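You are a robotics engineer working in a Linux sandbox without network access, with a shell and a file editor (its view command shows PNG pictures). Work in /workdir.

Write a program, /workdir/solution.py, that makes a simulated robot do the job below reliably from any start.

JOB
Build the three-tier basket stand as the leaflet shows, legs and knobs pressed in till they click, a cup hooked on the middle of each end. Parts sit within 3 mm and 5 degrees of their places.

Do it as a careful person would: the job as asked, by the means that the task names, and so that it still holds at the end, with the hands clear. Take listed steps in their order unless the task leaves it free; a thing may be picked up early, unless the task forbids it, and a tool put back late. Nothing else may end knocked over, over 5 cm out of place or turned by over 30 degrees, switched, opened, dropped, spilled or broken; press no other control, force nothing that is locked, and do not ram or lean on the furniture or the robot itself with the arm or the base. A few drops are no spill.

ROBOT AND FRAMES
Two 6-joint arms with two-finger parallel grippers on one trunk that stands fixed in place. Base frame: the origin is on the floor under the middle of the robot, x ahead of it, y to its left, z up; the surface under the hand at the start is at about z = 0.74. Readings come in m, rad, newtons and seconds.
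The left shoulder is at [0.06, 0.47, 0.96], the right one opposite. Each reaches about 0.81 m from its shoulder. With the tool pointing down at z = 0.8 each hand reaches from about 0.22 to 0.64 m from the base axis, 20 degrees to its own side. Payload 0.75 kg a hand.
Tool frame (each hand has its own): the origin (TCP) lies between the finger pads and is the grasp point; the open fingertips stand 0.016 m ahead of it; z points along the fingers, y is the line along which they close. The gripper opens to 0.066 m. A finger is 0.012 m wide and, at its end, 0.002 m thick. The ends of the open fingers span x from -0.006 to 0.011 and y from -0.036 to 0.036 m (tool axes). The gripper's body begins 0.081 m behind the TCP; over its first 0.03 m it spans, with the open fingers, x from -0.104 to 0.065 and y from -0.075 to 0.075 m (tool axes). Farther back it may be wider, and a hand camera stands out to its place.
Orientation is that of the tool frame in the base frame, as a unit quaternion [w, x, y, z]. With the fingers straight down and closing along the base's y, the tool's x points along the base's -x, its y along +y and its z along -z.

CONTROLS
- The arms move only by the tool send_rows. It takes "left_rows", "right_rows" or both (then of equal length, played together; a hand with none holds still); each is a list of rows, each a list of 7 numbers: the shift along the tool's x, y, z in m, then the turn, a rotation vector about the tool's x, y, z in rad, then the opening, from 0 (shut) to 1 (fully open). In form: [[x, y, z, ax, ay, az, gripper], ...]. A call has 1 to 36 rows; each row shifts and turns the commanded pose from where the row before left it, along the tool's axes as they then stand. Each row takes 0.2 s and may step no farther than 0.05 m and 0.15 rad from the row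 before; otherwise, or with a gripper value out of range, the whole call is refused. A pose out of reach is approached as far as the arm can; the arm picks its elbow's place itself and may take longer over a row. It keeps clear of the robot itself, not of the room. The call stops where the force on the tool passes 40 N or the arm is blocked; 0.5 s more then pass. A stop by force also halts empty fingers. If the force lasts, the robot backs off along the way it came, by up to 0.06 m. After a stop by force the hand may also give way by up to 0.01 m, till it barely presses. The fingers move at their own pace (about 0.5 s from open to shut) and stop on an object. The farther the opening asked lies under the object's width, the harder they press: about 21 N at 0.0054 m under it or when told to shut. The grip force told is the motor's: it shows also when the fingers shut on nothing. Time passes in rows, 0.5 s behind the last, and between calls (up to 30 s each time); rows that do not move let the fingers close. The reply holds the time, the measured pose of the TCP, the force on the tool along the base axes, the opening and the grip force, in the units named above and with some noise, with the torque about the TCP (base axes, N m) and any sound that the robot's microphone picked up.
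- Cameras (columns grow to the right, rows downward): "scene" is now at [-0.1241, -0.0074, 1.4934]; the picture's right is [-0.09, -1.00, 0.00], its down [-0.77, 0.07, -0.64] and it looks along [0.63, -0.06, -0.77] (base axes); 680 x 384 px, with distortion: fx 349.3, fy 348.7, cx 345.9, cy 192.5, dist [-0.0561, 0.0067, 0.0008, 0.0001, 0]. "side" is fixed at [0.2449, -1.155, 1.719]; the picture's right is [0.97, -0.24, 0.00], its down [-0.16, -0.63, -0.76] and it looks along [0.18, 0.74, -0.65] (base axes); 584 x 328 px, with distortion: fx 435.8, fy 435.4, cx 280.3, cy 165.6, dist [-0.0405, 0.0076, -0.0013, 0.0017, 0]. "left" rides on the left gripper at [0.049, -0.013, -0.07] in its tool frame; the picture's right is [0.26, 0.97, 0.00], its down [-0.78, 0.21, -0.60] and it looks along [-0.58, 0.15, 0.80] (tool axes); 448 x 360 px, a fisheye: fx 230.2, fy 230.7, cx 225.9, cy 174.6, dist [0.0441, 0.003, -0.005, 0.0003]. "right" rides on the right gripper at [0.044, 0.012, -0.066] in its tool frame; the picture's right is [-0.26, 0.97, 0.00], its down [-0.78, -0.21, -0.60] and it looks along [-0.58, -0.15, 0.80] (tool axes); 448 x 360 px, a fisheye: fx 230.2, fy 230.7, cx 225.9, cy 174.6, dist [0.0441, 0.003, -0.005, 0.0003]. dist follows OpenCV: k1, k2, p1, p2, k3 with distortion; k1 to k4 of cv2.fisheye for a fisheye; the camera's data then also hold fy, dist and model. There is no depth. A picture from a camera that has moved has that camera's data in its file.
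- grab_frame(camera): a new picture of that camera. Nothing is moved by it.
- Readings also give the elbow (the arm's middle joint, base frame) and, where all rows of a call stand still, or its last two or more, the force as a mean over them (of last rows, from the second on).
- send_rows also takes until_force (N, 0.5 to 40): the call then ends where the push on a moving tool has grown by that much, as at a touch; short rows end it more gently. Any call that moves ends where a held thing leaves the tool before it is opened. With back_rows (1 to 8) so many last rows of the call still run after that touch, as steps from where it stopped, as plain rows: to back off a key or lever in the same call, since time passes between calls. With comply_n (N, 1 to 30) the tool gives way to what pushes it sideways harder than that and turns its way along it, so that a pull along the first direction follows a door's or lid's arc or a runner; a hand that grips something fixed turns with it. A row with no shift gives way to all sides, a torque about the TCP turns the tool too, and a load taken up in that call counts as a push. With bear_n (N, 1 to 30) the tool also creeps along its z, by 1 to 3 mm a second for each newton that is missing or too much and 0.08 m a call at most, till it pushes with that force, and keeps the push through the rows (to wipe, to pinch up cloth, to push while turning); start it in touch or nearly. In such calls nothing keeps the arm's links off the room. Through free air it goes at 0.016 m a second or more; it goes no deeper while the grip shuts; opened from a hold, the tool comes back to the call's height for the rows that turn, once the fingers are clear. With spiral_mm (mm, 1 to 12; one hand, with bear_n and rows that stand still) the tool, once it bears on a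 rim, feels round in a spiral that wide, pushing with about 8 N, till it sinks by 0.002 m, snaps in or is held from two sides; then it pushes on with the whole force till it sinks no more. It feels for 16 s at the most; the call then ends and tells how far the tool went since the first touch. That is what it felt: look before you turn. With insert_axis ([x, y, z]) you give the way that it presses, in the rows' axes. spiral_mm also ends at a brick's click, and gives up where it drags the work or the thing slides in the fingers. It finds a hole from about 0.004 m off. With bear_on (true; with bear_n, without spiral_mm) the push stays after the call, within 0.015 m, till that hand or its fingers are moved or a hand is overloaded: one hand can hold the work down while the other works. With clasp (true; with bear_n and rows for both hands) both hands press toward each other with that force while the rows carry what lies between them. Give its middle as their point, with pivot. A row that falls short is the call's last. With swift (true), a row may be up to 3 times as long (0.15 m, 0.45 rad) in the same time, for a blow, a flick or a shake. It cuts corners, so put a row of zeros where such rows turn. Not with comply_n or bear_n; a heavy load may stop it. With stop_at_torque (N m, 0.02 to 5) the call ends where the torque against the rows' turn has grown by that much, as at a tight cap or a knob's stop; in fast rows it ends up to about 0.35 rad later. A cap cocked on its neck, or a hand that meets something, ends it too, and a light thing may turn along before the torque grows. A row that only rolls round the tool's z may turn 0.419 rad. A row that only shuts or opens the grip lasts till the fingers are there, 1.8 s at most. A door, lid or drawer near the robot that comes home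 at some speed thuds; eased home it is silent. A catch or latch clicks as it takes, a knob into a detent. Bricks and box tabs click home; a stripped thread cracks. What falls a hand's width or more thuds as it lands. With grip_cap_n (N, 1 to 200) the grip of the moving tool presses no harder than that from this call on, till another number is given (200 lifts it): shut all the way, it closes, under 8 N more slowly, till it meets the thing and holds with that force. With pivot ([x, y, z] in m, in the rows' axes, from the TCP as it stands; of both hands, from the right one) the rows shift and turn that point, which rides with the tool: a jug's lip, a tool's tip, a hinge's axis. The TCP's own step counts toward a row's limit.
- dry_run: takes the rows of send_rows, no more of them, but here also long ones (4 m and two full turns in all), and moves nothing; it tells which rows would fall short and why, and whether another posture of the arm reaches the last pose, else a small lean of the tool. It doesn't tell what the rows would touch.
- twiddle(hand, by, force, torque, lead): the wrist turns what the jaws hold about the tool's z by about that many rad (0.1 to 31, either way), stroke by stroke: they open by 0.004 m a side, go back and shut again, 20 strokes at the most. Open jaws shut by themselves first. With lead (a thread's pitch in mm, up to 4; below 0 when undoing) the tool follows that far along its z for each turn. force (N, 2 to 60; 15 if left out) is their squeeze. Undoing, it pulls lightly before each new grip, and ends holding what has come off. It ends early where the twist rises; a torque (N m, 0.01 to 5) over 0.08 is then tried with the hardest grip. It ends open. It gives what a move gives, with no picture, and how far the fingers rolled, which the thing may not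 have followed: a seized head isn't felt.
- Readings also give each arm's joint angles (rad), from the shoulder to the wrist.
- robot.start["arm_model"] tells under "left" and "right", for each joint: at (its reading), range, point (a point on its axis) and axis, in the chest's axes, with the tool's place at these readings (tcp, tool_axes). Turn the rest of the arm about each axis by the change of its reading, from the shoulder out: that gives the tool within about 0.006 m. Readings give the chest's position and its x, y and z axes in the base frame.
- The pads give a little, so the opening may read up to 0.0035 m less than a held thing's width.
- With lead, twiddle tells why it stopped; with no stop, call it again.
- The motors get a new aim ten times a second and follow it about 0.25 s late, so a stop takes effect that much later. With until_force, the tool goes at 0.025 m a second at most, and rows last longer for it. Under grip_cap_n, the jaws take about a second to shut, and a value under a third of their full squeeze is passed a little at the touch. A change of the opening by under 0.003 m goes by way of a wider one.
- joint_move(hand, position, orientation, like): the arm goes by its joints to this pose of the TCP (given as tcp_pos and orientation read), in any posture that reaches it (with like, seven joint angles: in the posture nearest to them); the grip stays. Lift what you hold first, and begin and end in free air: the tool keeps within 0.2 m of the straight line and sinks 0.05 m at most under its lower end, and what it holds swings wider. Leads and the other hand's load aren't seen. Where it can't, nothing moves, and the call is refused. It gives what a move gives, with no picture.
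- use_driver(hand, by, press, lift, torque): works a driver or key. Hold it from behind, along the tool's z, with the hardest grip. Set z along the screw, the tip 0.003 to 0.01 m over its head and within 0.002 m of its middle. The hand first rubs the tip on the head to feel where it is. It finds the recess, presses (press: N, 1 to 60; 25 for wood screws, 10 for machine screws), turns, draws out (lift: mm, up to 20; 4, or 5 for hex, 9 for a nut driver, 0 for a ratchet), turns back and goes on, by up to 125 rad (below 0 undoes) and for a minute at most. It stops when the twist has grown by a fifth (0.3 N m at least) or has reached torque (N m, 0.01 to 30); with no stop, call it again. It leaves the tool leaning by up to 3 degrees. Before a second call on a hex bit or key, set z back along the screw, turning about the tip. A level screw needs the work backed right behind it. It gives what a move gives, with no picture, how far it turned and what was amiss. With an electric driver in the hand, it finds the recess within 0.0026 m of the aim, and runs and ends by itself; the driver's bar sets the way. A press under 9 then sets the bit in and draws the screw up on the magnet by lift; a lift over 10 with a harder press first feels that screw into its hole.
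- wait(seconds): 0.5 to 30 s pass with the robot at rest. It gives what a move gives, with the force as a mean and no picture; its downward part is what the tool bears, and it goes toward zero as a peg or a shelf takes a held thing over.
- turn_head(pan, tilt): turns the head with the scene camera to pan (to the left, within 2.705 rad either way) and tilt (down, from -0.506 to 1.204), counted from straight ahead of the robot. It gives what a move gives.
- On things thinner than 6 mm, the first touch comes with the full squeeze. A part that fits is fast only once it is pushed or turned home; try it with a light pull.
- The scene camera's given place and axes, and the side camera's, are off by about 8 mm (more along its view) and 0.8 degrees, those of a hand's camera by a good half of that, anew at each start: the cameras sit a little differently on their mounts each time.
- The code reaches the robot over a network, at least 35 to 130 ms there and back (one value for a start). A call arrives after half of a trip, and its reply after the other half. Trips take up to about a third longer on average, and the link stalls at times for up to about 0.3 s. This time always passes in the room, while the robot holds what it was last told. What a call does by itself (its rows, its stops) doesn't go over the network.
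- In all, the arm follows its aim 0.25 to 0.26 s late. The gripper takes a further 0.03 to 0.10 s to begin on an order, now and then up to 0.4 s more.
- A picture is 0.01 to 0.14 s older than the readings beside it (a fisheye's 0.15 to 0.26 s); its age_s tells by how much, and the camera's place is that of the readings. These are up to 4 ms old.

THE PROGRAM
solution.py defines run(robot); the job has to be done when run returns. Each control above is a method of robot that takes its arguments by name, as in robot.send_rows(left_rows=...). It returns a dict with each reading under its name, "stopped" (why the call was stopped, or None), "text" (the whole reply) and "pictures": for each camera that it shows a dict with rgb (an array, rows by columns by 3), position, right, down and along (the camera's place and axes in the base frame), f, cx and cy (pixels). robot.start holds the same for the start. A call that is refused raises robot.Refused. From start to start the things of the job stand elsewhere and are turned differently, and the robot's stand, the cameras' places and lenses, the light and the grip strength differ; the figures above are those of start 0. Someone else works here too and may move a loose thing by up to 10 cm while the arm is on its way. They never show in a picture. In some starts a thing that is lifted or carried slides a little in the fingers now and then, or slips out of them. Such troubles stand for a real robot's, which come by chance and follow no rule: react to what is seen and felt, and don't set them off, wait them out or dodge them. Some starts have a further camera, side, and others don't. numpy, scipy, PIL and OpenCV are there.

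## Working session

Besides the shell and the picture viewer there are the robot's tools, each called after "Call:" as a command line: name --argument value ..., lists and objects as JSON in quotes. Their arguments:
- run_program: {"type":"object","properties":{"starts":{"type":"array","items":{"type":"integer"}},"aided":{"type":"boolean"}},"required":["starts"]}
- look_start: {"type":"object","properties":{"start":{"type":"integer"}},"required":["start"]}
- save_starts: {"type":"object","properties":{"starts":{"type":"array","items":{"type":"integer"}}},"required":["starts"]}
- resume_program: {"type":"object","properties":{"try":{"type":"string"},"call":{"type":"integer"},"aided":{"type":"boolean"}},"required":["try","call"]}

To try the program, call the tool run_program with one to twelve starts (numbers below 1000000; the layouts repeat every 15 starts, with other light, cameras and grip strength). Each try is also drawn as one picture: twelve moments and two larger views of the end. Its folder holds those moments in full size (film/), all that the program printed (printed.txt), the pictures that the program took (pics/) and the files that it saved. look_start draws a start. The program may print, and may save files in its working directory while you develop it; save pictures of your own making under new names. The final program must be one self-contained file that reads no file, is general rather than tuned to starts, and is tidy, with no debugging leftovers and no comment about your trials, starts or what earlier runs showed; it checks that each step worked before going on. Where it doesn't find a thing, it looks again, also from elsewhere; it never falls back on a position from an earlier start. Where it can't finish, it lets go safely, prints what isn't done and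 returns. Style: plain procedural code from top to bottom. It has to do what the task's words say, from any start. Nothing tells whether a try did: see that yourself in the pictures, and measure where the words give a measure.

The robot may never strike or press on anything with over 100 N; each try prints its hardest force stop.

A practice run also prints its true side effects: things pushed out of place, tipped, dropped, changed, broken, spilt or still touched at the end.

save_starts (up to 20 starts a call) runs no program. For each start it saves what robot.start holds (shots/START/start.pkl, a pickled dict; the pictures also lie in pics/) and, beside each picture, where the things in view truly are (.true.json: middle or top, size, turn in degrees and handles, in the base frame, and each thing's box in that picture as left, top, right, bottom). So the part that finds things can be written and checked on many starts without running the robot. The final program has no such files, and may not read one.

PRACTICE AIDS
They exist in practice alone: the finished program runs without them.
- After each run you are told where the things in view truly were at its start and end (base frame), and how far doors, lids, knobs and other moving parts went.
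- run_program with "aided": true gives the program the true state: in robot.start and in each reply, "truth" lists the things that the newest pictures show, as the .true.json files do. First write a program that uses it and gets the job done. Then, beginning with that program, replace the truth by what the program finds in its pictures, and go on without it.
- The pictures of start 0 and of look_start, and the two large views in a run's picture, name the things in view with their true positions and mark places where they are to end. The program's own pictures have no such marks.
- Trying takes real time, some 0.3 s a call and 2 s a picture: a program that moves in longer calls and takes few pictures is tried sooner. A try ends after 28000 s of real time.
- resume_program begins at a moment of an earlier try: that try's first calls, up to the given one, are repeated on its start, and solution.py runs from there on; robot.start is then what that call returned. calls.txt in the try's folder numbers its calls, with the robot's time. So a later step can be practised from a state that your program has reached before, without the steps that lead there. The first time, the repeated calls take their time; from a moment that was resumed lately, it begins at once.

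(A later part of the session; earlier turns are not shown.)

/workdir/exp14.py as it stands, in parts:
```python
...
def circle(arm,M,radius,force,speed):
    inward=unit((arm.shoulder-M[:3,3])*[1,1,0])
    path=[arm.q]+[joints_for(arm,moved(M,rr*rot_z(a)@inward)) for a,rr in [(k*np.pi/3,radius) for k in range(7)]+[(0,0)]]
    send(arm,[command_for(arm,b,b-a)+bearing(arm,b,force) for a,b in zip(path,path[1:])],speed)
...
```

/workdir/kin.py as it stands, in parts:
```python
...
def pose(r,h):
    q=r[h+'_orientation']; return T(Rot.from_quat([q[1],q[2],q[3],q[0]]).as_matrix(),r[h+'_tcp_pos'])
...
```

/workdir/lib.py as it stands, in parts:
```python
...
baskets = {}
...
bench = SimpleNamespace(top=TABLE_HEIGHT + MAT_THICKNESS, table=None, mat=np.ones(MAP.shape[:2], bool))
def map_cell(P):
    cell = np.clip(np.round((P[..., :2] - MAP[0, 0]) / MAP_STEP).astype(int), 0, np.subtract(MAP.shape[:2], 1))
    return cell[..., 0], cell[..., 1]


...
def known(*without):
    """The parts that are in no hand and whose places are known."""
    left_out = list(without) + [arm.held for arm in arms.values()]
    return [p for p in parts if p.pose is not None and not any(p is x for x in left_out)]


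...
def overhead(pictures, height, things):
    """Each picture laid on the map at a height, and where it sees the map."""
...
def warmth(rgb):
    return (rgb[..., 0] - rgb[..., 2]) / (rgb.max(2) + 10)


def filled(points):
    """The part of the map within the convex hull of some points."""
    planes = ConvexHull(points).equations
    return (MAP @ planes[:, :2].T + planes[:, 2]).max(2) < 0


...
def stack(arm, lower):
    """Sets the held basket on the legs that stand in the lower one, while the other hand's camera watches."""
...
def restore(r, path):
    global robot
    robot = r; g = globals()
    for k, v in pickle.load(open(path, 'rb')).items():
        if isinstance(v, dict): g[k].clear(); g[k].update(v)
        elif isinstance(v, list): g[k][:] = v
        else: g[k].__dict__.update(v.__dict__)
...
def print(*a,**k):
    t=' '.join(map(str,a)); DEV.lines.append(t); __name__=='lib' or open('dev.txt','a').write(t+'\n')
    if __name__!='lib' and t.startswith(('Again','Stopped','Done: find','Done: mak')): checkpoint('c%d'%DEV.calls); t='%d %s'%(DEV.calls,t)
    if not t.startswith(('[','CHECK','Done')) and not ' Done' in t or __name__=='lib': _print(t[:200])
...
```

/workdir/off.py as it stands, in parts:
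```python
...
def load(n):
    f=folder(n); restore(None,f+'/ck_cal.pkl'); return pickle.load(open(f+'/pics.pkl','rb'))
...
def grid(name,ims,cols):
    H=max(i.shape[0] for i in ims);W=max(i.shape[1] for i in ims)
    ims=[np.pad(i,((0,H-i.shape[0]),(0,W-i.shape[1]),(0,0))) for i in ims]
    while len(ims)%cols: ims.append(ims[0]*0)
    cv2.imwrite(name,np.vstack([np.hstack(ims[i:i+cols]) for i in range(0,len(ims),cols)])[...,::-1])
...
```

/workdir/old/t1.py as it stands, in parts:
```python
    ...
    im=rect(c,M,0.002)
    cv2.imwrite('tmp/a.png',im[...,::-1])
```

Call:
run_program --starts '[27,28,29,30,31,32,33,34,35,36,37,38]' --aided true

```text
start 27: the program ran to its end; ended at 909 s after 556 calls; force stops 0; side effects: none; picture: runs/034_start27/film.png
truly, at the start (base frame, m): yellow tier basket middle [0.408, 0.111, 0.766], turned -170.0 degrees; green tier basket middle [0.434, -0.406, 0.766], turned 82.0 degrees; hook-on cup middle [0.583, -0.502, 0.769], turned -85.0 degrees; hook-on cup middle [0.594, 0.251, 0.771], turned -140.0 degrees; push-in leg middle [0.565, 0.035, 0.793], turned -90.0 degrees; push-in leg middle [0.565, 0.082, 0.793], turned -90.0 degrees; push-in leg middle [0.565, 0.129, 0.793], turned -90.0 degrees; push-in leg middle [0.565, 0.176, 0.793], turned -90.0 degrees; push-in leg middle [0.565, -0.255, 0.793], turned -90.0 degrees; push-in leg middle [0.565, -0.302, 0.793], turned -90.0 degrees; push-in leg middle [0.565, -0.349, 0.793], turned -90.0 degrees; push-in leg middle [0.565, -0.396, 0.793], turned -90.0 degrees; corner knob middle [0.397, -0.185, 0.764], turned -163.0 degrees; corner knob middle [0.39, -0.266, 0.764], turned 129.0 degrees; corner knob middle [0.444, -0.246, 0.764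], turned -90.0 degrees; corner knob middle [0.392, -0.099, 0.764], turned 98.0 degrees
truly, at the end (base frame, m): yellow tier basket middle [0.5, -0.107, 0.862], turned -92.0 degrees; green tier basket middle [0.5, -0.106, 0.957], turned 88.0 degrees; hook-on cup middle [0.496, -0.221, 0.955], turned -92.0 degrees; hook-on cup middle [0.503, 0.009, 0.955], turned 88.0 degrees; push-in leg middle [0.563, -0.019, 0.815], turned -121.0 degrees; push-in leg middle [0.442, -0.015, 0.815], turned -62.0 degrees; push-in leg middle [0.563, -0.018, 0.91], turned -151.0 degrees; push-in leg middle [0.442, -0.014, 0.91], turned -93.0 degrees; push-in leg middle [0.436, -0.196, 0.815], turned -102.0 degrees; push-in leg middle [0.557, -0.199, 0.815], turned -152.0 degrees; push-in leg middle [0.436, -0.195, 0.91], turned -42.0 degrees; push-in leg middle [0.557, -0.199, 0.91], turned -121.0 degrees; corner knob middle [0.563, -0.018, 0.978], turned -105.0 degrees; corner knob middle [0.436, -0.195, 0.978], turned 17.0 degrees; corner knob middle [0.557, -0.199, 0.978], turned -174.0 degrees; corner knob middle [0.442, -0.014, 0.978], turned 166.0 degrees
end call 556 t 908.8 cpu 85 MB 234

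start 28: the program ran to its end; ended at 306 s after 131 calls; force stops 0; side effects: none; picture: runs/034_start28/film.png
truly, at the start (base frame, m): yellow tier basket middle [0.35, 0.224, 0.766], turned 77.0 degrees; green tier basket middle [0.367, -0.376, 0.766], turned 88.0 degrees; hook-on cup middle [0.58, -0.388, 0.768], turned 71.0 degrees; hook-on cup middle [0.334, 0.051, 0.771], turned 79.0 degrees; push-in leg middle [0.515, 0.085, 0.793], turned -90.0 degrees; push-in leg middle [0.515, 0.132, 0.793], turned -90.0 degrees; push-in leg middle [0.515, 0.179, 0.793], turned -90.0 degrees; push-in leg middle [0.515, 0.226, 0.793], turned -90.0 degrees; push-in leg middle [0.515, -0.205, 0.793], turned -90.0 degrees; push-in leg middle [0.515, -0.252, 0.793], turned -90.0 degrees; push-in leg middle [0.515, -0.299, 0.793], turned -90.0 degrees; push-in leg middle [0.515, -0.346, 0.793], turned -90.0 degrees; corner knob middle [0.351, -0.04, 0.764], turned 127.0 degrees; corner knob middle [0.246, -0.226, 0.755], turned 84.0 degrees; corner knob middle [0.25, -0.267, 0.755], turned 85.0 degrees; corner knob middle [0.27, -0.182, 0.764], turned -80.0 degrees
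truly, at the end (base frame, m): yellow tier basket middle [0.35, 0.224, 0.766], turned 77.0 degrees; green tier basket middle [0.367, -0.376, 0.766], turned 88.0 degrees; hook-on cup middle [0.58, -0.388, 0.768], turned 71.0 degrees; hook-on cup middle [0.334, 0.051, 0.771], turned 79.0 degrees; push-in leg middle [0.515, 0.085, 0.793], turned -90.0 degrees; push-in leg middle [0.515, 0.132, 0.793], turned -90.0 degrees; push-in leg middle [0.515, 0.179, 0.793], turned -90.0 degrees; push-in leg middle [0.515, 0.226, 0.793], turned -90.0 degrees; push-in leg middle [0.515, -0.205, 0.793], turned -90.0 degrees; push-in leg middle [0.515, -0.252, 0.793], turned -90.0 degrees; push-in leg middle [0.515, -0.299, 0.793], turned -90.0 degrees; push-in leg middle [0.515, -0.346, 0.793], turned -90.0 degrees; corner knob middle [0.351, -0.04, 0.764], turned 127.0 degrees; corner knob middle [0.246, -0.226, 0.755], turned 84.0 degrees; corner knob middle [0.25, -0.267, 0.755], turned 85.0 degrees; corner knob middle [0.27, -0.182, 0.764], turned -80.0 degrees
130 Stopped, since a cup isn't to be found. Not done: finding the parts, making room, the lower legs, the yellow basket, the upper legs, the green basket, the knobs, the first cup, the second cup.
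end call 131 t 305.8 cpu 100 MB 289

start 29: the program ran to its end; ended at 1019 s after 605 calls; force stops 0; side effects: none; picture: runs/034_start29/film.png
truly, at the start (base frame, m): yellow tier basket middle [0.423, 0.171, 0.766], turned -104.0 degrees; green tier basket middle [0.429, -0.396, 0.766], turned 105.0 degrees; hook-on cup middle [0.66, -0.56, 0.762], turned 134.0 degrees; hook-on cup middle [0.596, 0.289, 0.768], turned 150.0 degrees; push-in leg middle [0.565, 0.035, 0.793], turned -90.0 degrees; push-in leg middle [0.565, 0.082, 0.793], turned -90.0 degrees; push-in leg middle [0.565, 0.129, 0.793], turned -90.0 degrees; push-in leg middle [0.565, 0.176, 0.793], turned -90.0 degrees; push-in leg middle [0.565, -0.255, 0.793], turned -90.0 degrees; push-in leg middle [0.565, -0.302, 0.793], turned -90.0 degrees; push-in leg middle [0.565, -0.349, 0.793], turned -90.0 degrees; push-in leg middle [0.565, -0.396, 0.793], turned -90.0 degrees; corner knob middle [0.599, -0.129, 0.764], turned 146.0 degrees; corner knob middle [0.312, -0.233, 0.764], turned -170.0 degrees; corner knob middle [0.358, 0.023, 0.764], turned 45.0 degrees; corner knob middle [0.293, -0.337, 0.755], turned -116.0 degrees
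truly, at the end (base frame, m): yellow tier basket middle [0.501, -0.108, 0.862], turned -90.0 degrees; green tier basket middle [0.501, -0.108, 0.957], turned -90.0 degrees; hook-on cup middle [0.5, -0.223, 0.955], turned -90.0 degrees; hook-on cup middle [0.502, 0.007, 0.955], turned 90.0 degrees; push-in leg middle [0.562, -0.018, 0.815], turned -120.0 degrees; push-in leg middle [0.441, -0.018, 0.815], turned -81.0 degrees; push-in leg middle [0.562, -0.018, 0.91], turned -150.0 degrees; push-in leg middle [0.441, -0.017, 0.91], turned -89.0 degrees; push-in leg middle [0.561, -0.199, 0.815], turned -7.0 degrees; push-in leg middle [0.44, -0.199, 0.815], turned -120.0 degrees; push-in leg middle [0.561, -0.199, 0.91], turned 20.0 degrees; push-in leg middle [0.44, -0.198, 0.91], turned -30.0 degrees; corner knob middle [0.561, -0.198, 0.978], turned -166.0 degrees; corner knob middle [0.441, -0.017, 0.978], turned 110.0 degrees; corner knob middle [0.562, -0.017, 0.978], turned 5.0 degrees; corner knob middle [0.44, -0.198, 0.978], turned -146.0 degrees
end call 605 t 1018.6 cpu 87 MB 243

start 30: the program ran to its end; ended at 1282 s after 711 calls; force stops 0; side effects: none; picture: runs/034_start30/film.png
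truly, at the start (base frame, m): yellow tier basket middle [0.403, 0.241, 0.766], turned -47.0 degrees; green tier basket middle [0.41, -0.365, 0.766], turned -90.0 degrees; hook-on cup middle [0.508, -0.568, 0.762], turned -168.0 degrees; hook-on cup middle [0.662, 0.276, 0.762], turned -15.0 degrees; push-in leg middle [0.565, 0.035, 0.793], turned -90.0 degrees; push-in leg middle [0.565, 0.082, 0.793], turned -90.0 degrees; push-in leg middle [0.565, 0.129, 0.793], turned -90.0 degrees; push-in leg middle [0.565, 0.176, 0.793], turned -90.0 degrees; push-in leg middle [0.565, -0.255, 0.793], turned -90.0 degrees; push-in leg middle [0.565, -0.302, 0.793], turned -90.0 degrees; push-in leg middle [0.565, -0.349, 0.793], turned -90.0 degrees; push-in leg middle [0.565, -0.396, 0.793], turned -90.0 degrees; corner knob middle [0.597, -0.101, 0.764], turned -159.0 degrees; corner knob middle [0.311, -0.243, 0.764], turned -24.0 degrees; corner knob middle [0.448, 0.022, 0.764], turned -152.0 degrees; corner knob middle [0.401, -0.062, 0.764], turned 9.0 degrees
truly, at the end (base frame, m): yellow tier basket middle [0.505, -0.109, 0.862], turned -90.0 degrees; green tier basket middle [0.505, -0.109, 0.957], turned 90.0 degrees; hook-on cup middle [0.505, -0.224, 0.955], turned -90.0 degrees; hook-on cup middle [0.507, 0.006, 0.955], turned 90.0 degrees; push-in leg middle [0.565, -0.019, 0.815], turned -119.0 degrees; push-in leg middle [0.444, -0.019, 0.815], turned -60.0 degrees; push-in leg middle [0.445, -0.019, 0.91], turned -101.0 degrees; push-in leg middle [0.566, -0.019, 0.91], turned -60.0 degrees; push-in leg middle [0.444, -0.2, 0.815], turned -110.0 degrees; push-in leg middle [0.565, -0.2, 0.815], turned -110.0 degrees; push-in leg middle [0.565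, -0.2, 0.91], turned 20.0 degrees; push-in leg middle [0.444, -0.2, 0.91], turned -30.0 degrees; corner knob middle [0.565, -0.2, 0.978], turned -134.0 degrees; corner knob middle [0.444, -0.2, 0.978], turned 166.0 degrees; corner knob middle [0.445, -0.019, 0.978], turned 131.0 degrees; corner knob middle [0.566, -0.019, 0.978], turned -11.0 degrees
231 Again, since the left arm was stopped: stopped in row 12 (left hand): the held thing left the tool; the commanded pose is now the measured one.
431 Again, since the knob isn't where it was.
end call 711 t 1281.5 cpu 113 MB 237

start 31: the program ran to its end; ended at 1042 s after 622 calls; force stops 0; side effects: none; picture: runs/034_start31/film.png
truly, at the start (base frame, m): yellow tier basket middle [0.41, 0.145, 0.766], turned -90.0 degrees; green tier basket middle [0.392, -0.332, 0.766], turned 12.0 degrees; hook-on cup middle [0.557, -0.58, 0.762], turned -173.0 degrees; hook-on cup middle [0.548, 0.298, 0.767], turned -43.0 degrees; push-in leg middle [0.565, 0.035, 0.793], turned -90.0 degrees; push-in leg middle [0.565, 0.082, 0.793], turned -90.0 degrees; push-in leg middle [0.565, 0.129, 0.793], turned -90.0 degrees; push-in leg middle [0.565, 0.176, 0.793], turned -90.0 degrees; push-in leg middle [0.565, -0.255, 0.793], turned -90.0 degrees; push-in leg middle [0.565, -0.302, 0.793], turned -90.0 degrees; push-in leg middle [0.565, -0.349, 0.793], turned -90.0 degrees; push-in leg middle [0.565, -0.396, 0.793], turned -90.0 degrees; corner knob middle [0.35, -0.105, 0.764], turned 98.0 degrees; corner knob middle [0.303, 0.129, 0.755], turned 156.0 degrees; corner knob middle [0.294, -0.065, 0.755], turned 50.0 degrees; corner knob middle [0.378, -0.142, 0.764], turned 17.0 degrees
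truly, at the end (base frame, m): yellow tier basket middle [0.502, -0.11, 0.862], turned -90.0 degrees; green tier basket middle [0.502, -0.11, 0.957], turned -90.0 degrees; hook-on cup middle [0.504, -0.225, 0.955], turned -90.0 degrees; hook-on cup middle [0.501, 0.005, 0.955], turned 90.0 degrees; push-in leg middle [0.563, -0.02, 0.815], turned -120.0 degrees; push-in leg middle [0.442, -0.02, 0.815], turned -80.0 degrees; push-in leg middle [0.563, -0.02, 0.91], turned -149.0 degrees; push-in leg middle [0.442, -0.02, 0.91], turned -94.0 degrees; push-in leg middle [0.563, -0.201, 0.815], turned -8.0 degrees; push-in leg middle [0.442, -0.201, 0.815], turned -129.0 degrees; push-in leg middle [0.442, -0.201, 0.91], turned -39.0 degrees; push-in leg middle [0.563, -0.201, 0.91], turned -120.0 degrees; corner knob middle [0.442, -0.2, 0.978], turned 119.0 degrees; corner knob middle [0.563, -0.019, 0.978], turned -74.0 degrees; corner knob middle [0.442, -0.019, 0.978], turned 121.0 degrees; corner knob middle [0.563, -0.2, 0.978], turned 58.0 degrees
end call 622 t 1041.6 cpu 86 MB 234

start 32: the program ran to its end; ended at 343 s after 133 calls; force stops 0; side effects: none; picture: runs/034_start32/film.png
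truly, at the start (base frame, m): yellow tier basket middle [0.373, 0.116, 0.766], turned 88.0 degrees; green tier basket middle [0.391, -0.454, 0.766], turned -175.0 degrees; hook-on cup middle [0.366, -0.257, 0.771], turned -36.0 degrees; hook-on cup middle [0.522, 0.359, 0.762], turned 54.0 degrees; push-in leg middle [0.565, 0.035, 0.793], turned -90.0 degrees; push-in leg middle [0.565, 0.082, 0.793], turned -90.0 degrees; push-in leg middle [0.565, 0.129, 0.793], turned -90.0 degrees; push-in leg middle [0.565, 0.176, 0.793], turned -90.0 degrees; push-in leg middle [0.565, -0.255, 0.793], turned -90.0 degrees; push-in leg middle [0.565, -0.302, 0.793], turned -90.0 degrees; push-in leg middle [0.565, -0.349, 0.793], turned -90.0 degrees; push-in leg middle [0.565, -0.396, 0.793], turned -90.0 degrees; corner knob middle [0.304, -0.229, 0.755], turned 17.0 degrees; corner knob middle [0.604, -0.243, 0.764], turned 10.0 degrees; corner knob middle [0.389, -0.163, 0.764], turned -36.0 degrees; corner knob middle [0.481, 0.044, 0.764], turned -155.0 degrees
truly, at the end (base frame, m): yellow tier basket middle [0.373, 0.116, 0.766], turned 88.0 degrees; green tier basket middle [0.391, -0.454, 0.766], turned -175.0 degrees; hook-on cup middle [0.366, -0.257, 0.771], turned -36.0 degrees; hook-on cup middle [0.522, 0.359, 0.762], turned 54.0 degrees; push-in leg middle [0.565, 0.035, 0.793], turned -90.0 degrees; push-in leg middle [0.565, 0.082, 0.793], turned -90.0 degrees; push-in leg middle [0.565, 0.129, 0.793], turned -90.0 degrees; push-in leg middle [0.565, 0.176, 0.793], turned -90.0 degrees; push-in leg middle [0.565, -0.255, 0.793], turned -90.0 degrees; push-in leg middle [0.565, -0.302, 0.793], turned -90.0 degrees; push-in leg middle [0.565, -0.349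, 0.793], turned -90.0 degrees; push-in leg middle [0.565, -0.396, 0.793], turned -90.0 degrees; corner knob middle [0.304, -0.229, 0.755], turned 17.0 degrees; corner knob middle [0.604, -0.243, 0.764], turned 10.0 degrees; corner knob middle [0.389, -0.163, 0.764], turned -36.0 degrees; corner knob middle [0.481, 0.044, 0.764], turned -155.0 degrees
132 Stopped, since a leg isn't to be found. Not done: finding the parts, making room, the lower legs, the yellow basket, the upper legs, the green basket, the knobs, the first cup, the second cup.
end call 133 t 342.6 cpu 150 MB 346

start 33: the program ran to its end; ended at 1055 s after 641 calls; force stops 0; side effects: none; picture: runs/034_start33/film.png
truly, at the start (base frame, m): yellow tier basket middle [0.418, 0.218, 0.766], turned 81.0 degrees; green tier basket middle [0.41, -0.353, 0.766], turned 139.0 degrees; hook-on cup middle [0.615, -0.459, 0.762], turned -48.0 degrees; hook-on cup middle [0.675, 0.354, 0.762], turned -82.0 degrees; push-in leg middle [0.565, 0.085, 0.793], turned -90.0 degrees; push-in leg middle [0.565, 0.132, 0.793], turned -90.0 degrees; push-in leg middle [0.565, 0.179, 0.793], turned -90.0 degrees; push-in leg middle [0.565, 0.226, 0.793], turned -90.0 degrees; push-in leg middle [0.565, -0.205, 0.793], turned -90.0 degrees; push-in leg middle [0.565, -0.252, 0.793], turned -90.0 degrees; push-in leg middle [0.565, -0.299, 0.793], turned -90.0 degrees; push-in leg middle [0.565, -0.346, 0.793], turned -90.0 degrees; corner knob middle [0.299, 0.166, 0.755], turned 67.0 degrees; corner knob middle [0.331, 0.066, 0.764], turned -176.0 degrees; corner knob middle [0.3, 0.117, 0.755], turned -5.0 degrees; corner knob middle [0.608, -0.057, 0.764], turned -64.0 degrees
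truly, at the end (base frame, m): yellow tier basket middle [0.497, -0.056, 0.862], turned 92.0 degrees; green tier basket middle [0.497, -0.056, 0.957], turned -88.0 degrees; hook-on cup middle [0.5, -0.171, 0.955], turned -88.0 degrees; hook-on cup middle [0.493, 0.059, 0.955], turned 92.0 degrees; push-in leg middle [0.554, 0.036, 0.815], turned -128.0 degrees; push-in leg middle [0.433, 0.032, 0.815], turned -58.0 degrees; push-in leg middle [0.433, 0.032, 0.91], turned -87.0 degrees; push-in leg middle [0.554, 0.037, 0.91], turned -57.0 degrees; push-in leg middle [0.44, -0.149, 0.815], turned -57.0 degrees; push-in leg middle [0.561, -0.145, 0.815], turned -112.0 degrees; push-in leg middle [0.561, -0.144, 0.91], turned 10.0 degrees; push-in leg middle [0.44, -0.149, 0.91], turned -37.0 degrees; corner knob middle [0.554, 0.037, 0.978], turned -161.0 degrees; corner knob middle [0.561, -0.144, 0.978], turned 146.0 degrees; corner knob middle [0.433, 0.033, 0.978], turned -11.0 degrees; corner knob middle [0.44, -0.148, 0.978], turned -161.0 degrees
249 Again, since the yellow basket missed a leg.
end call 641 t 1055.0 cpu 87 MB 237

start 34: the program ran to its end; ended at 964 s after 588 calls; force stops 0; side effects: none; picture: runs/034_start34/film.png
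truly, at the start (base frame, m): yellow tier basket middle [0.36, 0.095, 0.766], turned -90.0 degrees; green tier basket middle [0.308, -0.488, 0.766], turned -90.0 degrees; hook-on cup middle [0.542, -0.593, 0.762], turned 23.0 degrees; hook-on cup middle [0.517, 0.209, 0.771], turned -67.0 degrees; push-in leg middle [0.515, -0.015, 0.793], turned -90.0 degrees; push-in leg middle [0.515, 0.032, 0.793], turned -90.0 degrees; push-in leg middle [0.515, 0.079, 0.793], turned -90.0 degrees; push-in leg middle [0.515, 0.126, 0.793], turned -90.0 degrees; push-in leg middle [0.515, -0.305, 0.793], turned -90.0 degrees; push-in leg middle [0.515, -0.352, 0.793], turned -90.0 degrees; push-in leg middle [0.515, -0.399, 0.793], turned -90.0 degrees; push-in leg middle [0.515, -0.446, 0.793], turned -90.0 degrees; corner knob middle [0.46, 0.067, 0.764], turned -117.0 degrees; corner knob middle [0.263, -0.114, 0.764], turned 16.0 degrees; corner knob middle [0.467, -0.384, 0.764], turned 4.0 degrees; corner knob middle [0.336, -0.125, 0.764], turned -16.0 degrees
truly, at the end (base frame, m): yellow tier basket middle [0.449, -0.158, 0.862], turned -90.0 degrees; green tier basket middle [0.449, -0.158, 0.957], turned 90.0 degrees; hook-on cup middle [0.449, -0.272, 0.955], turned -90.0 degrees; hook-on cup middle [0.45, -0.043, 0.955], turned 90.0 degrees; push-in leg middle [0.509, -0.068, 0.815], turned -109.0 degrees; push-in leg middle [0.388, -0.068, 0.815], turned -79.0 degrees; push-in leg middle [0.509, -0.067, 0.91], turned -149.0 degrees; push-in leg middle [0.388, -0.068, 0.91], turned -138.0 degrees; push-in leg middle [0.388, -0.249, 0.815], turned -72.0 degrees; push-in leg middle [0.509, -0.249, 0.815], turned -111.0 degrees; push-in leg middle [0.51,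 -0.248, 0.91], turned 20.0 degrees; push-in leg middle [0.389, -0.249, 0.91], turned -40.0 degrees; corner knob middle [0.509, -0.067, 0.978], turned 177.0 degrees; corner knob middle [0.388, -0.067, 0.978], turned -13.0 degrees; corner knob middle [0.51, -0.248, 0.978], turned 44.0 degrees; corner knob middle [0.389, -0.248, 0.978], turned 110.0 degrees
end call 588 t 964.2 cpu 84 MB 243

start 35: the program ran to its end; ended at 1020 s after 591 calls; force stops 0; side effects: none; picture: runs/034_start35/film.png
truly, at the start (base frame, m): yellow tier basket middle [0.396, 0.298, 0.766], turned 118.0 degrees; green tier basket middle [0.41, -0.265, 0.766], turned -90.0 degrees; hook-on cup middle [0.52, -0.4, 0.77], turned -167.0 degrees; hook-on cup middle [0.638, 0.363, 0.767], turned -77.0 degrees; push-in leg middle [0.565, 0.135, 0.793], turned -90.0 degrees; push-in leg middle [0.565, 0.182, 0.793], turned -90.0 degrees; push-in leg middle [0.565, 0.229, 0.793], turned -90.0 degrees; push-in leg middle [0.565, 0.276, 0.793], turned -90.0 degrees; push-in leg middle [0.565, -0.155, 0.793], turned -90.0 degrees; push-in leg middle [0.565, -0.202, 0.793], turned -90.0 degrees; push-in leg middle [0.565, -0.249, 0.793], turned -90.0 degrees; push-in leg middle [0.565, -0.296, 0.793], turned -90.0 degrees; corner knob middle [0.298, -0.229, 0.755], turned 8.0 degrees; corner knob middle [0.29, 0.13, 0.755], turned 24.0 degrees; corner knob middle [0.522, 0.131, 0.764], turned -115.0 degrees; corner knob middle [0.51, -0.142, 0.764], turned 161.0 degrees
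truly, at the end (base frame, m): yellow tier basket middle [0.501, -0.011, 0.862], turned -90.0 degrees; green tier basket middle [0.501, -0.011, 0.957], turned 90.0 degrees; hook-on cup middle [0.502, -0.126, 0.955], turned -90.0 degrees; hook-on cup middle [0.501, 0.104, 0.955], turned 90.0 degrees; push-in leg middle [0.561, 0.08, 0.815], turned -159.0 degrees; push-in leg middle [0.44, 0.079, 0.815], turned -70.0 degrees; push-in leg middle [0.44, 0.079, 0.91], turned -119.0 degrees; push-in leg middle [0.561, 0.08, 0.91], turned -70.0 degrees; push-in leg middle [0.441, -0.102, 0.815], turned -89.0 degrees; push-in leg middle [0.562, -0.101, 0.815], turned -120.0 degrees; push-in leg middle [0.562, -0.101, 0.91], turned -7.0 degrees; push-in leg middle [0.441, -0.102, 0.91], turned -59.0 degrees; corner knob middle [0.441, -0.101, 0.978], turned -172.0 degrees; corner knob middle [0.44, 0.08, 0.978], turned 64.0 degrees; corner knob middle [0.561, 0.08, 0.978], turned -35.0 degrees; corner knob middle [0.562, -0.101, 0.978], turned 92.0 degrees
end call 591 t 1019.7 cpu 82 MB 234

start 36: the program ran to its end; ended at 897 s after 560 calls; force stops 0; side effects: none; picture: runs/034_start36/film.png
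truly, at the start (base frame, m): yellow tier basket middle [0.346, 0.241, 0.766], turned -168.0 degrees; green tier basket middle [0.297, -0.367, 0.766], turned 90.0 degrees; hook-on cup middle [0.5, -0.429, 0.771], turned -22.0 degrees; hook-on cup middle [0.643, 0.283, 0.762], turned 125.0 degrees; push-in leg middle [0.515, 0.085, 0.793], turned -90.0 degrees; push-in leg middle [0.515, 0.132, 0.793], turned -90.0 degrees; push-in leg middle [0.515, 0.179, 0.793], turned -90.0 degrees; push-in leg middle [0.515, 0.226, 0.793], turned -90.0 degrees; push-in leg middle [0.515, -0.205, 0.793], turned -90.0 degrees; push-in leg middle [0.515, -0.252, 0.793], turned -90.0 degrees; push-in leg middle [0.515, -0.299, 0.793], turned -90.0 degrees; push-in leg middle [0.515, -0.346, 0.793], turned -90.0 degrees; corner knob middle [0.399, 0.068, 0.764], turned 28.0 degrees; corner knob middle [0.467, -0.276, 0.764], turned -53.0 degrees; corner knob middle [0.559, 0.119, 0.764], turned -99.0 degrees; corner knob middle [0.401, -0.375, 0.764], turned 115.0 degrees
truly, at the end (base frame, m): yellow tier basket middle [0.45, -0.06, 0.862], turned 91.0 degrees; green tier basket middle [0.449, -0.061, 0.957], turned -89.0 degrees; hook-on cup middle [0.45, -0.176, 0.955], turned -89.0 degrees; hook-on cup middle [0.449, 0.054, 0.955], turned 91.0 degrees; push-in leg middle [0.509, 0.031, 0.815], turned -60.0 degrees; push-in leg middle [0.388, 0.03, 0.815], turned -60.0 degrees; push-in leg middle [0.388, 0.029, 0.91], turned -110.0 degrees; push-in leg middle [0.509, 0.031, 0.91], turned -60.0 degrees; push-in leg middle [0.511, -0.15, 0.815], turned -9.0 degrees; push-in leg middle [0.39, -0.151, 0.815], turned -120.0 degrees; push-in leg middle [0.39, -0.152, 0.91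], turned -31.0 degrees; push-in leg middle [0.511, -0.15, 0.91], turned -139.0 degrees; corner knob middle [0.388, 0.029, 0.978], turned 20.0 degrees; corner knob middle [0.511, -0.15, 0.978], turned -104.0 degrees; corner knob middle [0.509, 0.031, 0.978], turned -109.0 degrees; corner knob middle [0.39, -0.152, 0.978], turned 66.0 degrees
end call 560 t 896.7 cpu 75 MB 244

start 37: the program ran to its end; ended at 1086 s after 633 calls; force stops 0; side effects: none; picture: runs/034_start37/film.png
truly, at the start (base frame, m): yellow tier basket middle [0.403, 0.351, 0.766], turned -103.0 degrees; green tier basket middle [0.41, -0.265, 0.766], turned -90.0 degrees; hook-on cup middle [0.476, -0.464, 0.762], turned -29.0 degrees; hook-on cup middle [0.545, 0.353, 0.771], turned -71.0 degrees; push-in leg middle [0.565, 0.135, 0.793], turned -90.0 degrees; push-in leg middle [0.565, 0.182, 0.793], turned -90.0 degrees; push-in leg middle [0.565, 0.229, 0.793], turned -90.0 degrees; push-in leg middle [0.565, 0.276, 0.793], turned -90.0 degrees; push-in leg middle [0.565, -0.155, 0.793], turned -90.0 degrees; push-in leg middle [0.565, -0.202, 0.793], turned -90.0 degrees; push-in leg middle [0.565, -0.249, 0.793], turned -90.0 degrees; push-in leg middle [0.565, -0.296, 0.793], turned -90.0 degrees; corner knob middle [0.365, 0.194, 0.764], turned 115.0 degrees; corner knob middle [0.315, 0.072, 0.764], turned -18.0 degrees; corner knob middle [0.399, 0.063, 0.764], turned -30.0 degrees; corner knob middle [0.397, 0.105, 0.764], turned -169.0 degrees
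truly, at the end (base frame, m): yellow tier basket middle [0.497, -0.007, 0.862], turned 90.0 degrees; green tier basket middle [0.497, -0.007, 0.957], turned 90.0 degrees; hook-on cup middle [0.498, -0.122, 0.955], turned -90.0 degrees; hook-on cup middle [0.496, 0.108, 0.955], turned 90.0 degrees; push-in leg middle [0.557, 0.084, 0.815], turned -160.0 degrees; push-in leg middle [0.436, 0.083, 0.815], turned -70.0 degrees; push-in leg middle [0.436, 0.083, 0.91], turned -110.0 degrees; push-in leg middle [0.557, 0.084, 0.91], turned -70.0 degrees; push-in leg middle [0.437, -0.098, 0.815], turned -78.0 degrees; push-in leg middle [0.558, -0.097, 0.815], turned -119.0 degrees; push-in leg middle [0.437, -0.098, 0.91], turned -70.0 degrees; push-in leg middle [0.558, -0.097, 0.91], turned -110.0 degrees; corner knob middle [0.436, 0.083, 0.978], turned -96.0 degrees; corner knob middle [0.437, -0.098, 0.978], turned 12.0 degrees; corner knob middle [0.558, -0.097, 0.978], turned 71.0 degrees; corner knob middle [0.557, 0.084, 0.978], turned -179.0 degrees
406 Again, since the knob isn't where it was.
end call 633 t 1085.8 cpu 99 MB 234

start 38: the program ran to its end; ended at 883 s after 555 calls; force stops 0; side effects: none; picture: runs/034_start38/film.png
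truly, at the start (base frame, m): yellow tier basket middle [0.366, 0.145, 0.766], turned -172.0 degrees; green tier basket middle [0.332, -0.436, 0.766], turned 95.0 degrees; hook-on cup middle [0.543, -0.534, 0.771], turned -113.0 degrees; hook-on cup middle [0.376, 0.295, 0.762], turned 26.0 degrees; push-in leg middle [0.515, -0.015, 0.793], turned -90.0 degrees; push-in leg middle [0.515, 0.032, 0.793], turned -90.0 degrees; push-in leg middle [0.515, 0.079, 0.793], turned -90.0 degrees; push-in leg middle [0.515, 0.126, 0.793], turned -90.0 degrees; push-in leg middle [0.515, -0.305, 0.793], turned -90.0 degrees; push-in leg middle [0.515, -0.352, 0.793], turned -90.0 degrees; push-in leg middle [0.515, -0.399, 0.793], turned -90.0 degrees; push-in leg middle [0.515, -0.446, 0.793], turned -90.0 degrees; corner knob middle [0.472, 0.005, 0.764], turned -109.0 degrees; corner knob middle [0.33, -0.254, 0.764], turned 85.0 degrees; corner knob middle [0.278, -0.162, 0.764], turned 61.0 degrees; corner knob middle [0.353, -0.11, 0.764], turned 56.0 degrees
truly, at the end (base frame, m): yellow tier basket middle [0.448, -0.159, 0.862], turned 90.0 degrees; green tier basket middle [0.448, -0.159, 0.957], turned -90.0 degrees; hook-on cup middle [0.45, -0.274, 0.955], turned -90.0 degrees; hook-on cup middle [0.447, -0.044, 0.955], turned 90.0 degrees; push-in leg middle [0.508, -0.069, 0.815], turned -109.0 degrees; push-in leg middle [0.387, -0.069, 0.815], turned -70.0 degrees; push-in leg middle [0.508, -0.068, 0.91], turned -158.0 degrees; push-in leg middle [0.387, -0.069, 0.91], turned -92.0 degrees; push-in leg middle [0.509, -0.25, 0.815], turned -9.0 degrees; push-in leg middle [0.388, -0.25, 0.815], turned -139.0 degrees; push-in leg middle [0.388, -0.25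, 0.91], turned -59.0 degrees; push-in leg middle [0.509, -0.249, 0.91], turned -150.0 degrees; corner knob middle [0.509, -0.068, 0.978], turned -69.0 degrees; corner knob middle [0.509, -0.249, 0.978], turned 105.0 degrees; corner knob middle [0.388, -0.249, 0.978], turned 81.0 degrees; corner knob middle [0.388, -0.068, 0.978], turned 126.0 degrees
end call 555 t 882.6 cpu 76 MB 239
```

```bash
cd /workdir; cut -c1-420 runs/034_start28/dev.txt; echo; cut -c1-420 runs/034_start32/dev.txt; echo; sed -n '/^\[2[0-9][0-9]\]/p' runs/034_start30/dev.txt | grep -v 'advance\|lineup' | cut -c1-260 | head -40
```

```text
[69] found leg 0.72[ 516. -204.  751.]/0 0.71[516.  88. 750.]/0 0.69[515. 228. 751.]/0 0.68[514. 135. 752.]/0 0.66[514. 182. 752.]/0 0.63[ 516. -251.  751.]/0 0.61[ 517. -298.  751.]/0 0.55[ 518. -345.  750.]/0 0.30[203.  82. 737.]/0 0.27[ 256. -238.  745.]/0
[69] found cup 0.82[336.  54. 749.]/3 0.68x[ 576. -382.  748.]/15 0.18x[ 620. -152.  738.]/9 0.17x[665. -40. 732.]/6
[69] found knob 0.64[ 252. -266.  742.]/0 0.64[351. -38. 748.]/0 0.61[ 252. -266.  740.]/0 0.57x[511. 229. 744.]/0 0.56[ 247. -225.  740.]/0 0.53[ 271. -180.  749.]/0 0.52[ 248. -227.  745.]/0 0.46x[512.  88. 744.]/0 0.36[ 270. -178.  742.]/0 0.23x[637. -28. 742.]/0
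[77] found cup 0.68x[ 576. -382.  748.]/15 0.59x[ 588. -386.  788.]/164 0.33[341.  51. 748.]/15 0.17x[665. -40. 732.]/6
[103] found cup 0.77x[ 577. -384.  747.]/13 0.67x[ 587. -385.  788.]/165 0.65x[344.  81. 709.]/30 0.22x[652. -18. 742.]/1
[130] found cup 0.77x[ 577. -384.  747.]/13 0.67x[ 587. -385.  788.]/165 0.22x[653. -18. 742.]/1 0.00[330.  31. 748.]/0
Stopped, since a cup isn't to be found. Not done: finding the parts, making room, the lower legs, the yellow basket, the upper legs, the green basket, the knobs, the first cup, the second cup.
CHECKPOINT c130 call 130 t 282.2 cpu 100
end call 131 t 305.8 cpu 100 MB 289

[71] found leg 0.70[571. 179. 753.]/0 0.69[571. 132. 753.]/0 0.67[571.  85. 753.]/0 0.64[ 574. -254.  752.]/0 0.58[573.  38. 752.]/0 0.43[ 574. -348.  737.]/0 0.42[ 574. -301.  737.]/0 0.41[ 573. -253.  738.]/0 0.37[ 574. -396.  738.]/0 0.28[ 310. -226.  741.]/0
[71] found cup 0.83[ 377. -258.  749.]/0 0.79[530. 364. 743.]/1 0.18x[ 774. -288.  711.]/10 0.18x[ 728. -170.  733.]/7
[71] found knob 0.74[488.  47. 751.]/0 0.74[ 397. -161.  750.]/0 0.68[ 312. -228.  742.]/0 0.63[ 614. -242.  750.]/0 0.62[ 615. -242.  748.]/0 0.56x[ 571. -254.  740.]/0 0.51x[ 569. -254.  745.]/0 0.50x[571. 131. 746.]/0 0.26x[ 704. -162.  743.]/0 0.24[ 725. -278.  744.]/0
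[79] found leg 0.66x[573.  38. 752.]/0 0.44x[ 720. -280.  743.]/87 0.43x[ 575. -301.  742.]/0 0.37[ 574. -396.  738.]/0
[105] found leg 0.66x[573.  38. 752.]/0 0.42x[ 574. -301.  742.]/0 0.39[ 574. -395.  737.]/0 0.39x[ 720. -267.  739.]/67
[132] found leg 0.75x[572. 178. 752.]/0 0.72x[572. 132. 751.]/0 0.66x[573.  85. 752.]/0 0.63x[572.  38. 753.]/0
Stopped, since a leg isn't to be found. Not done: finding the parts, making room, the lower legs, the yellow basket, the upper legs, the green basket, the knobs, the first cup, the second cup.
CHECKPOINT c132 call 132 t 308.2 cpu 150
end call 133 t 342.6 cpu 150 MB 346

[206] stir [-5.1  1.3 -8.2] F[-5.  1.  1.]
[208] enter [ 1.3 -0.9  3.3] F[-1.4  2.   1.6] set()
[209] send_rows HEARD snap STOPPED None
[209] press [ 1.8 -1.8  1.9] F[ 1.5 -0.3  9.3] {'snap'}
[212] done leg
[215] plan yellow basket at [400.8 242.9 748.1] left cost 2.05 tilt 0.6
[221] close [ 0.   0.3  0.4 -0.   0.  -0.7] [78, 0, 9]
[228] grip 2.1 [-0.8  0.7  0.1]
[230] send_rows HEARD thud STOPPED stopped in row 12 (left hand): the held thing left the tool; the commanded pose is now the measured one
[237] plan yellow basket at [434.2 196.2 748.1] left cost 1.43 tilt 0.6
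[243] close [ 0.2 -0.7  0.4 -0.   0.  -0.9] [87, 0, 9]
[250] grip 2.1 [-0.2  0.4  0.6]
[255] held [-0.1  1.8 -0.6  0.2 11.   5.5] [93, 1, 14]
[255] held [-0.9 -0.1  2.  -2.4 -1.  -3.6] [12, 0, 0]
[261] stir [-2.4  0.7 -2.7] F[-6.  1.  0.]
[266] held [ 0.2  0.2  2.2 -5.7 -6.6  7. ] [110, 1, 14]
[272] held [-1.2  0.  -0.1  2.9  2.5  3.3] [109, 0, 16]
[272] done yellow basket
[272] plan leg at [562.5 178.7 752.7] left cost 0.86 tilt 0.7
[275] relocate leg 0.62 [ 0.6  1.2 -0.6 -0.  -0.  -0. ]
[285] grip 14.5 [-0.5  1.2  0.5]
[287] load leg 0.49 [-0.5 -0.5  0.7  0.4  0.5 -0.4] true [ 2.7 -2.6 -1.5] tilt 2/0
[291] load leg 0.60 [-0.5 -0.1  0.9  0.7  0.2 -0.6] true [ 2.5 -2.5 -1.1] tilt 2/0
[298] stir [-1.4  0.6 -7. ] F[-9. -1. -1.]
[299] enter [1.1 0.  4.2] F[ 3.  -2.7  1.9] set()
```

View /workdir/runs/034_start30/film.png

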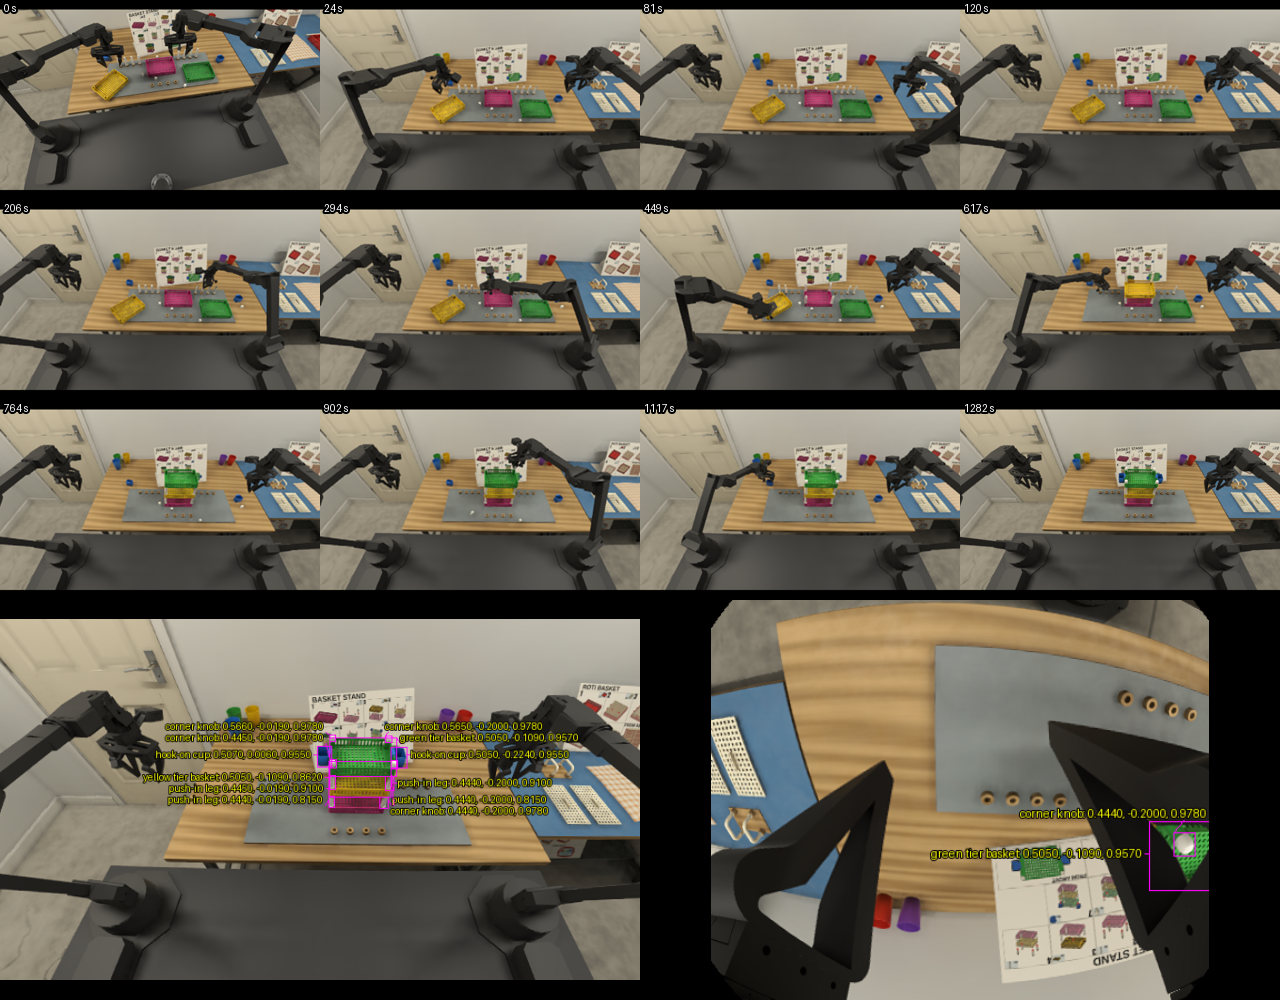

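```bash
cd /workdir; cat t_survey.py; cat > t8.py <<'E'
from off import *
ims=[]
for s,c in ((28,130),(32,132)):
    restore(None,'runs/034_start%d/ck_c%d.pkl'%(s,c)); pics=pickle.load(open('runs/034_start%d/pics.pkl'%s,'rb'))
    pics=[p for p in pics if p['call']<72]
    L=list(overhead(pics,bench.top-0.004,baskets.values()))
    med=np.ma.median(np.ma.stack([np.ma.array(r,mask=np.repeat(~m[...,None],3,2)) for r,m in L]),0).filled(0).astype(np.uint8)
    tone=np.ma.median(np.ma.stack([np.ma.array(warmth(r),mask=~m) for r,m in L]),0).filled(-1)
    im=np.ascontiguousarray(med)
    for m,col in ((bench.mat,(0,255,0)),(bench.table,(255,0,0))):
        cv2.drawContours(im,cv2.findContours(m.astype(np.uint8),0,1)[0],-1,col,1)
    for b in scenery:
        i,j=map_cell(b[:,:3]); im[i,j]=(255,0,255)
    for p in known():
        i,j=map_cell(p.pose[:3,3]); cv2.circle(im,(int(j),int(i)),2,(0,255,255),-1)
    t=cv2.applyColorMap(np.clip((tone+.3)*255,0,255).astype(np.uint8),cv2.COLORMAP_JET)[...,::-1]
    ims+= [cv2.resize(x[::-1,::-1],None,fx=1.5,fy=1.5) for x in (im,t)]
    print(s,bench.top,np.percentile(tone[bench.mat],[5,50,95]).round(2).tolist())
grid('tmp/a.png',ims,2)
E
python3 t8.py
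```

```text
import sys,time
from off import *
for n in map(int,sys.argv[2:]):
    pics=load(n); t=time.time(); baskets['pink'].fitted=True; chart_table(pics)
    for kind in ["leg"] * 8 + ["knob"] * 4 + ["cup"] * 2: new_part(kind,None)
    if sys.argv[1]=='0': lib.log=lambda *a:None
    else: lib.print=lambda *a:sys.stdout.write(' '.join(a)+'\n')
    ok=find_parts(pics,sys.argv[1]=='1'); find_holders(pics)
    T=aligned_truth(pics); err=[]
    for p in parts:
        if p.kind in('leg','knob','cup') and p.pose is not None:
            d,tt=min(((np.linalg.norm(c-middle(p.kind,p.pose)),t_) for k,c,t_ in T if k==p.kind),key=lambda x:x[0]); err.append((d,abs(tt['tilt']-np.degrees(lean(p.pose)))))
    print(n,ok,'maxerr %.1f tilt %.0f'%(1000*max(e[0] for e in err),max(e[1] for e in err)),'holders',sum(p.kind=='holder' for p in parts),'%.0fs'%(time.time()-t),flush=True)
28 0.7479386294522925 [-1.0, -0.02, 0.16]
32 0.7492338214478077 [-1.0, 0.11, 0.52]
```

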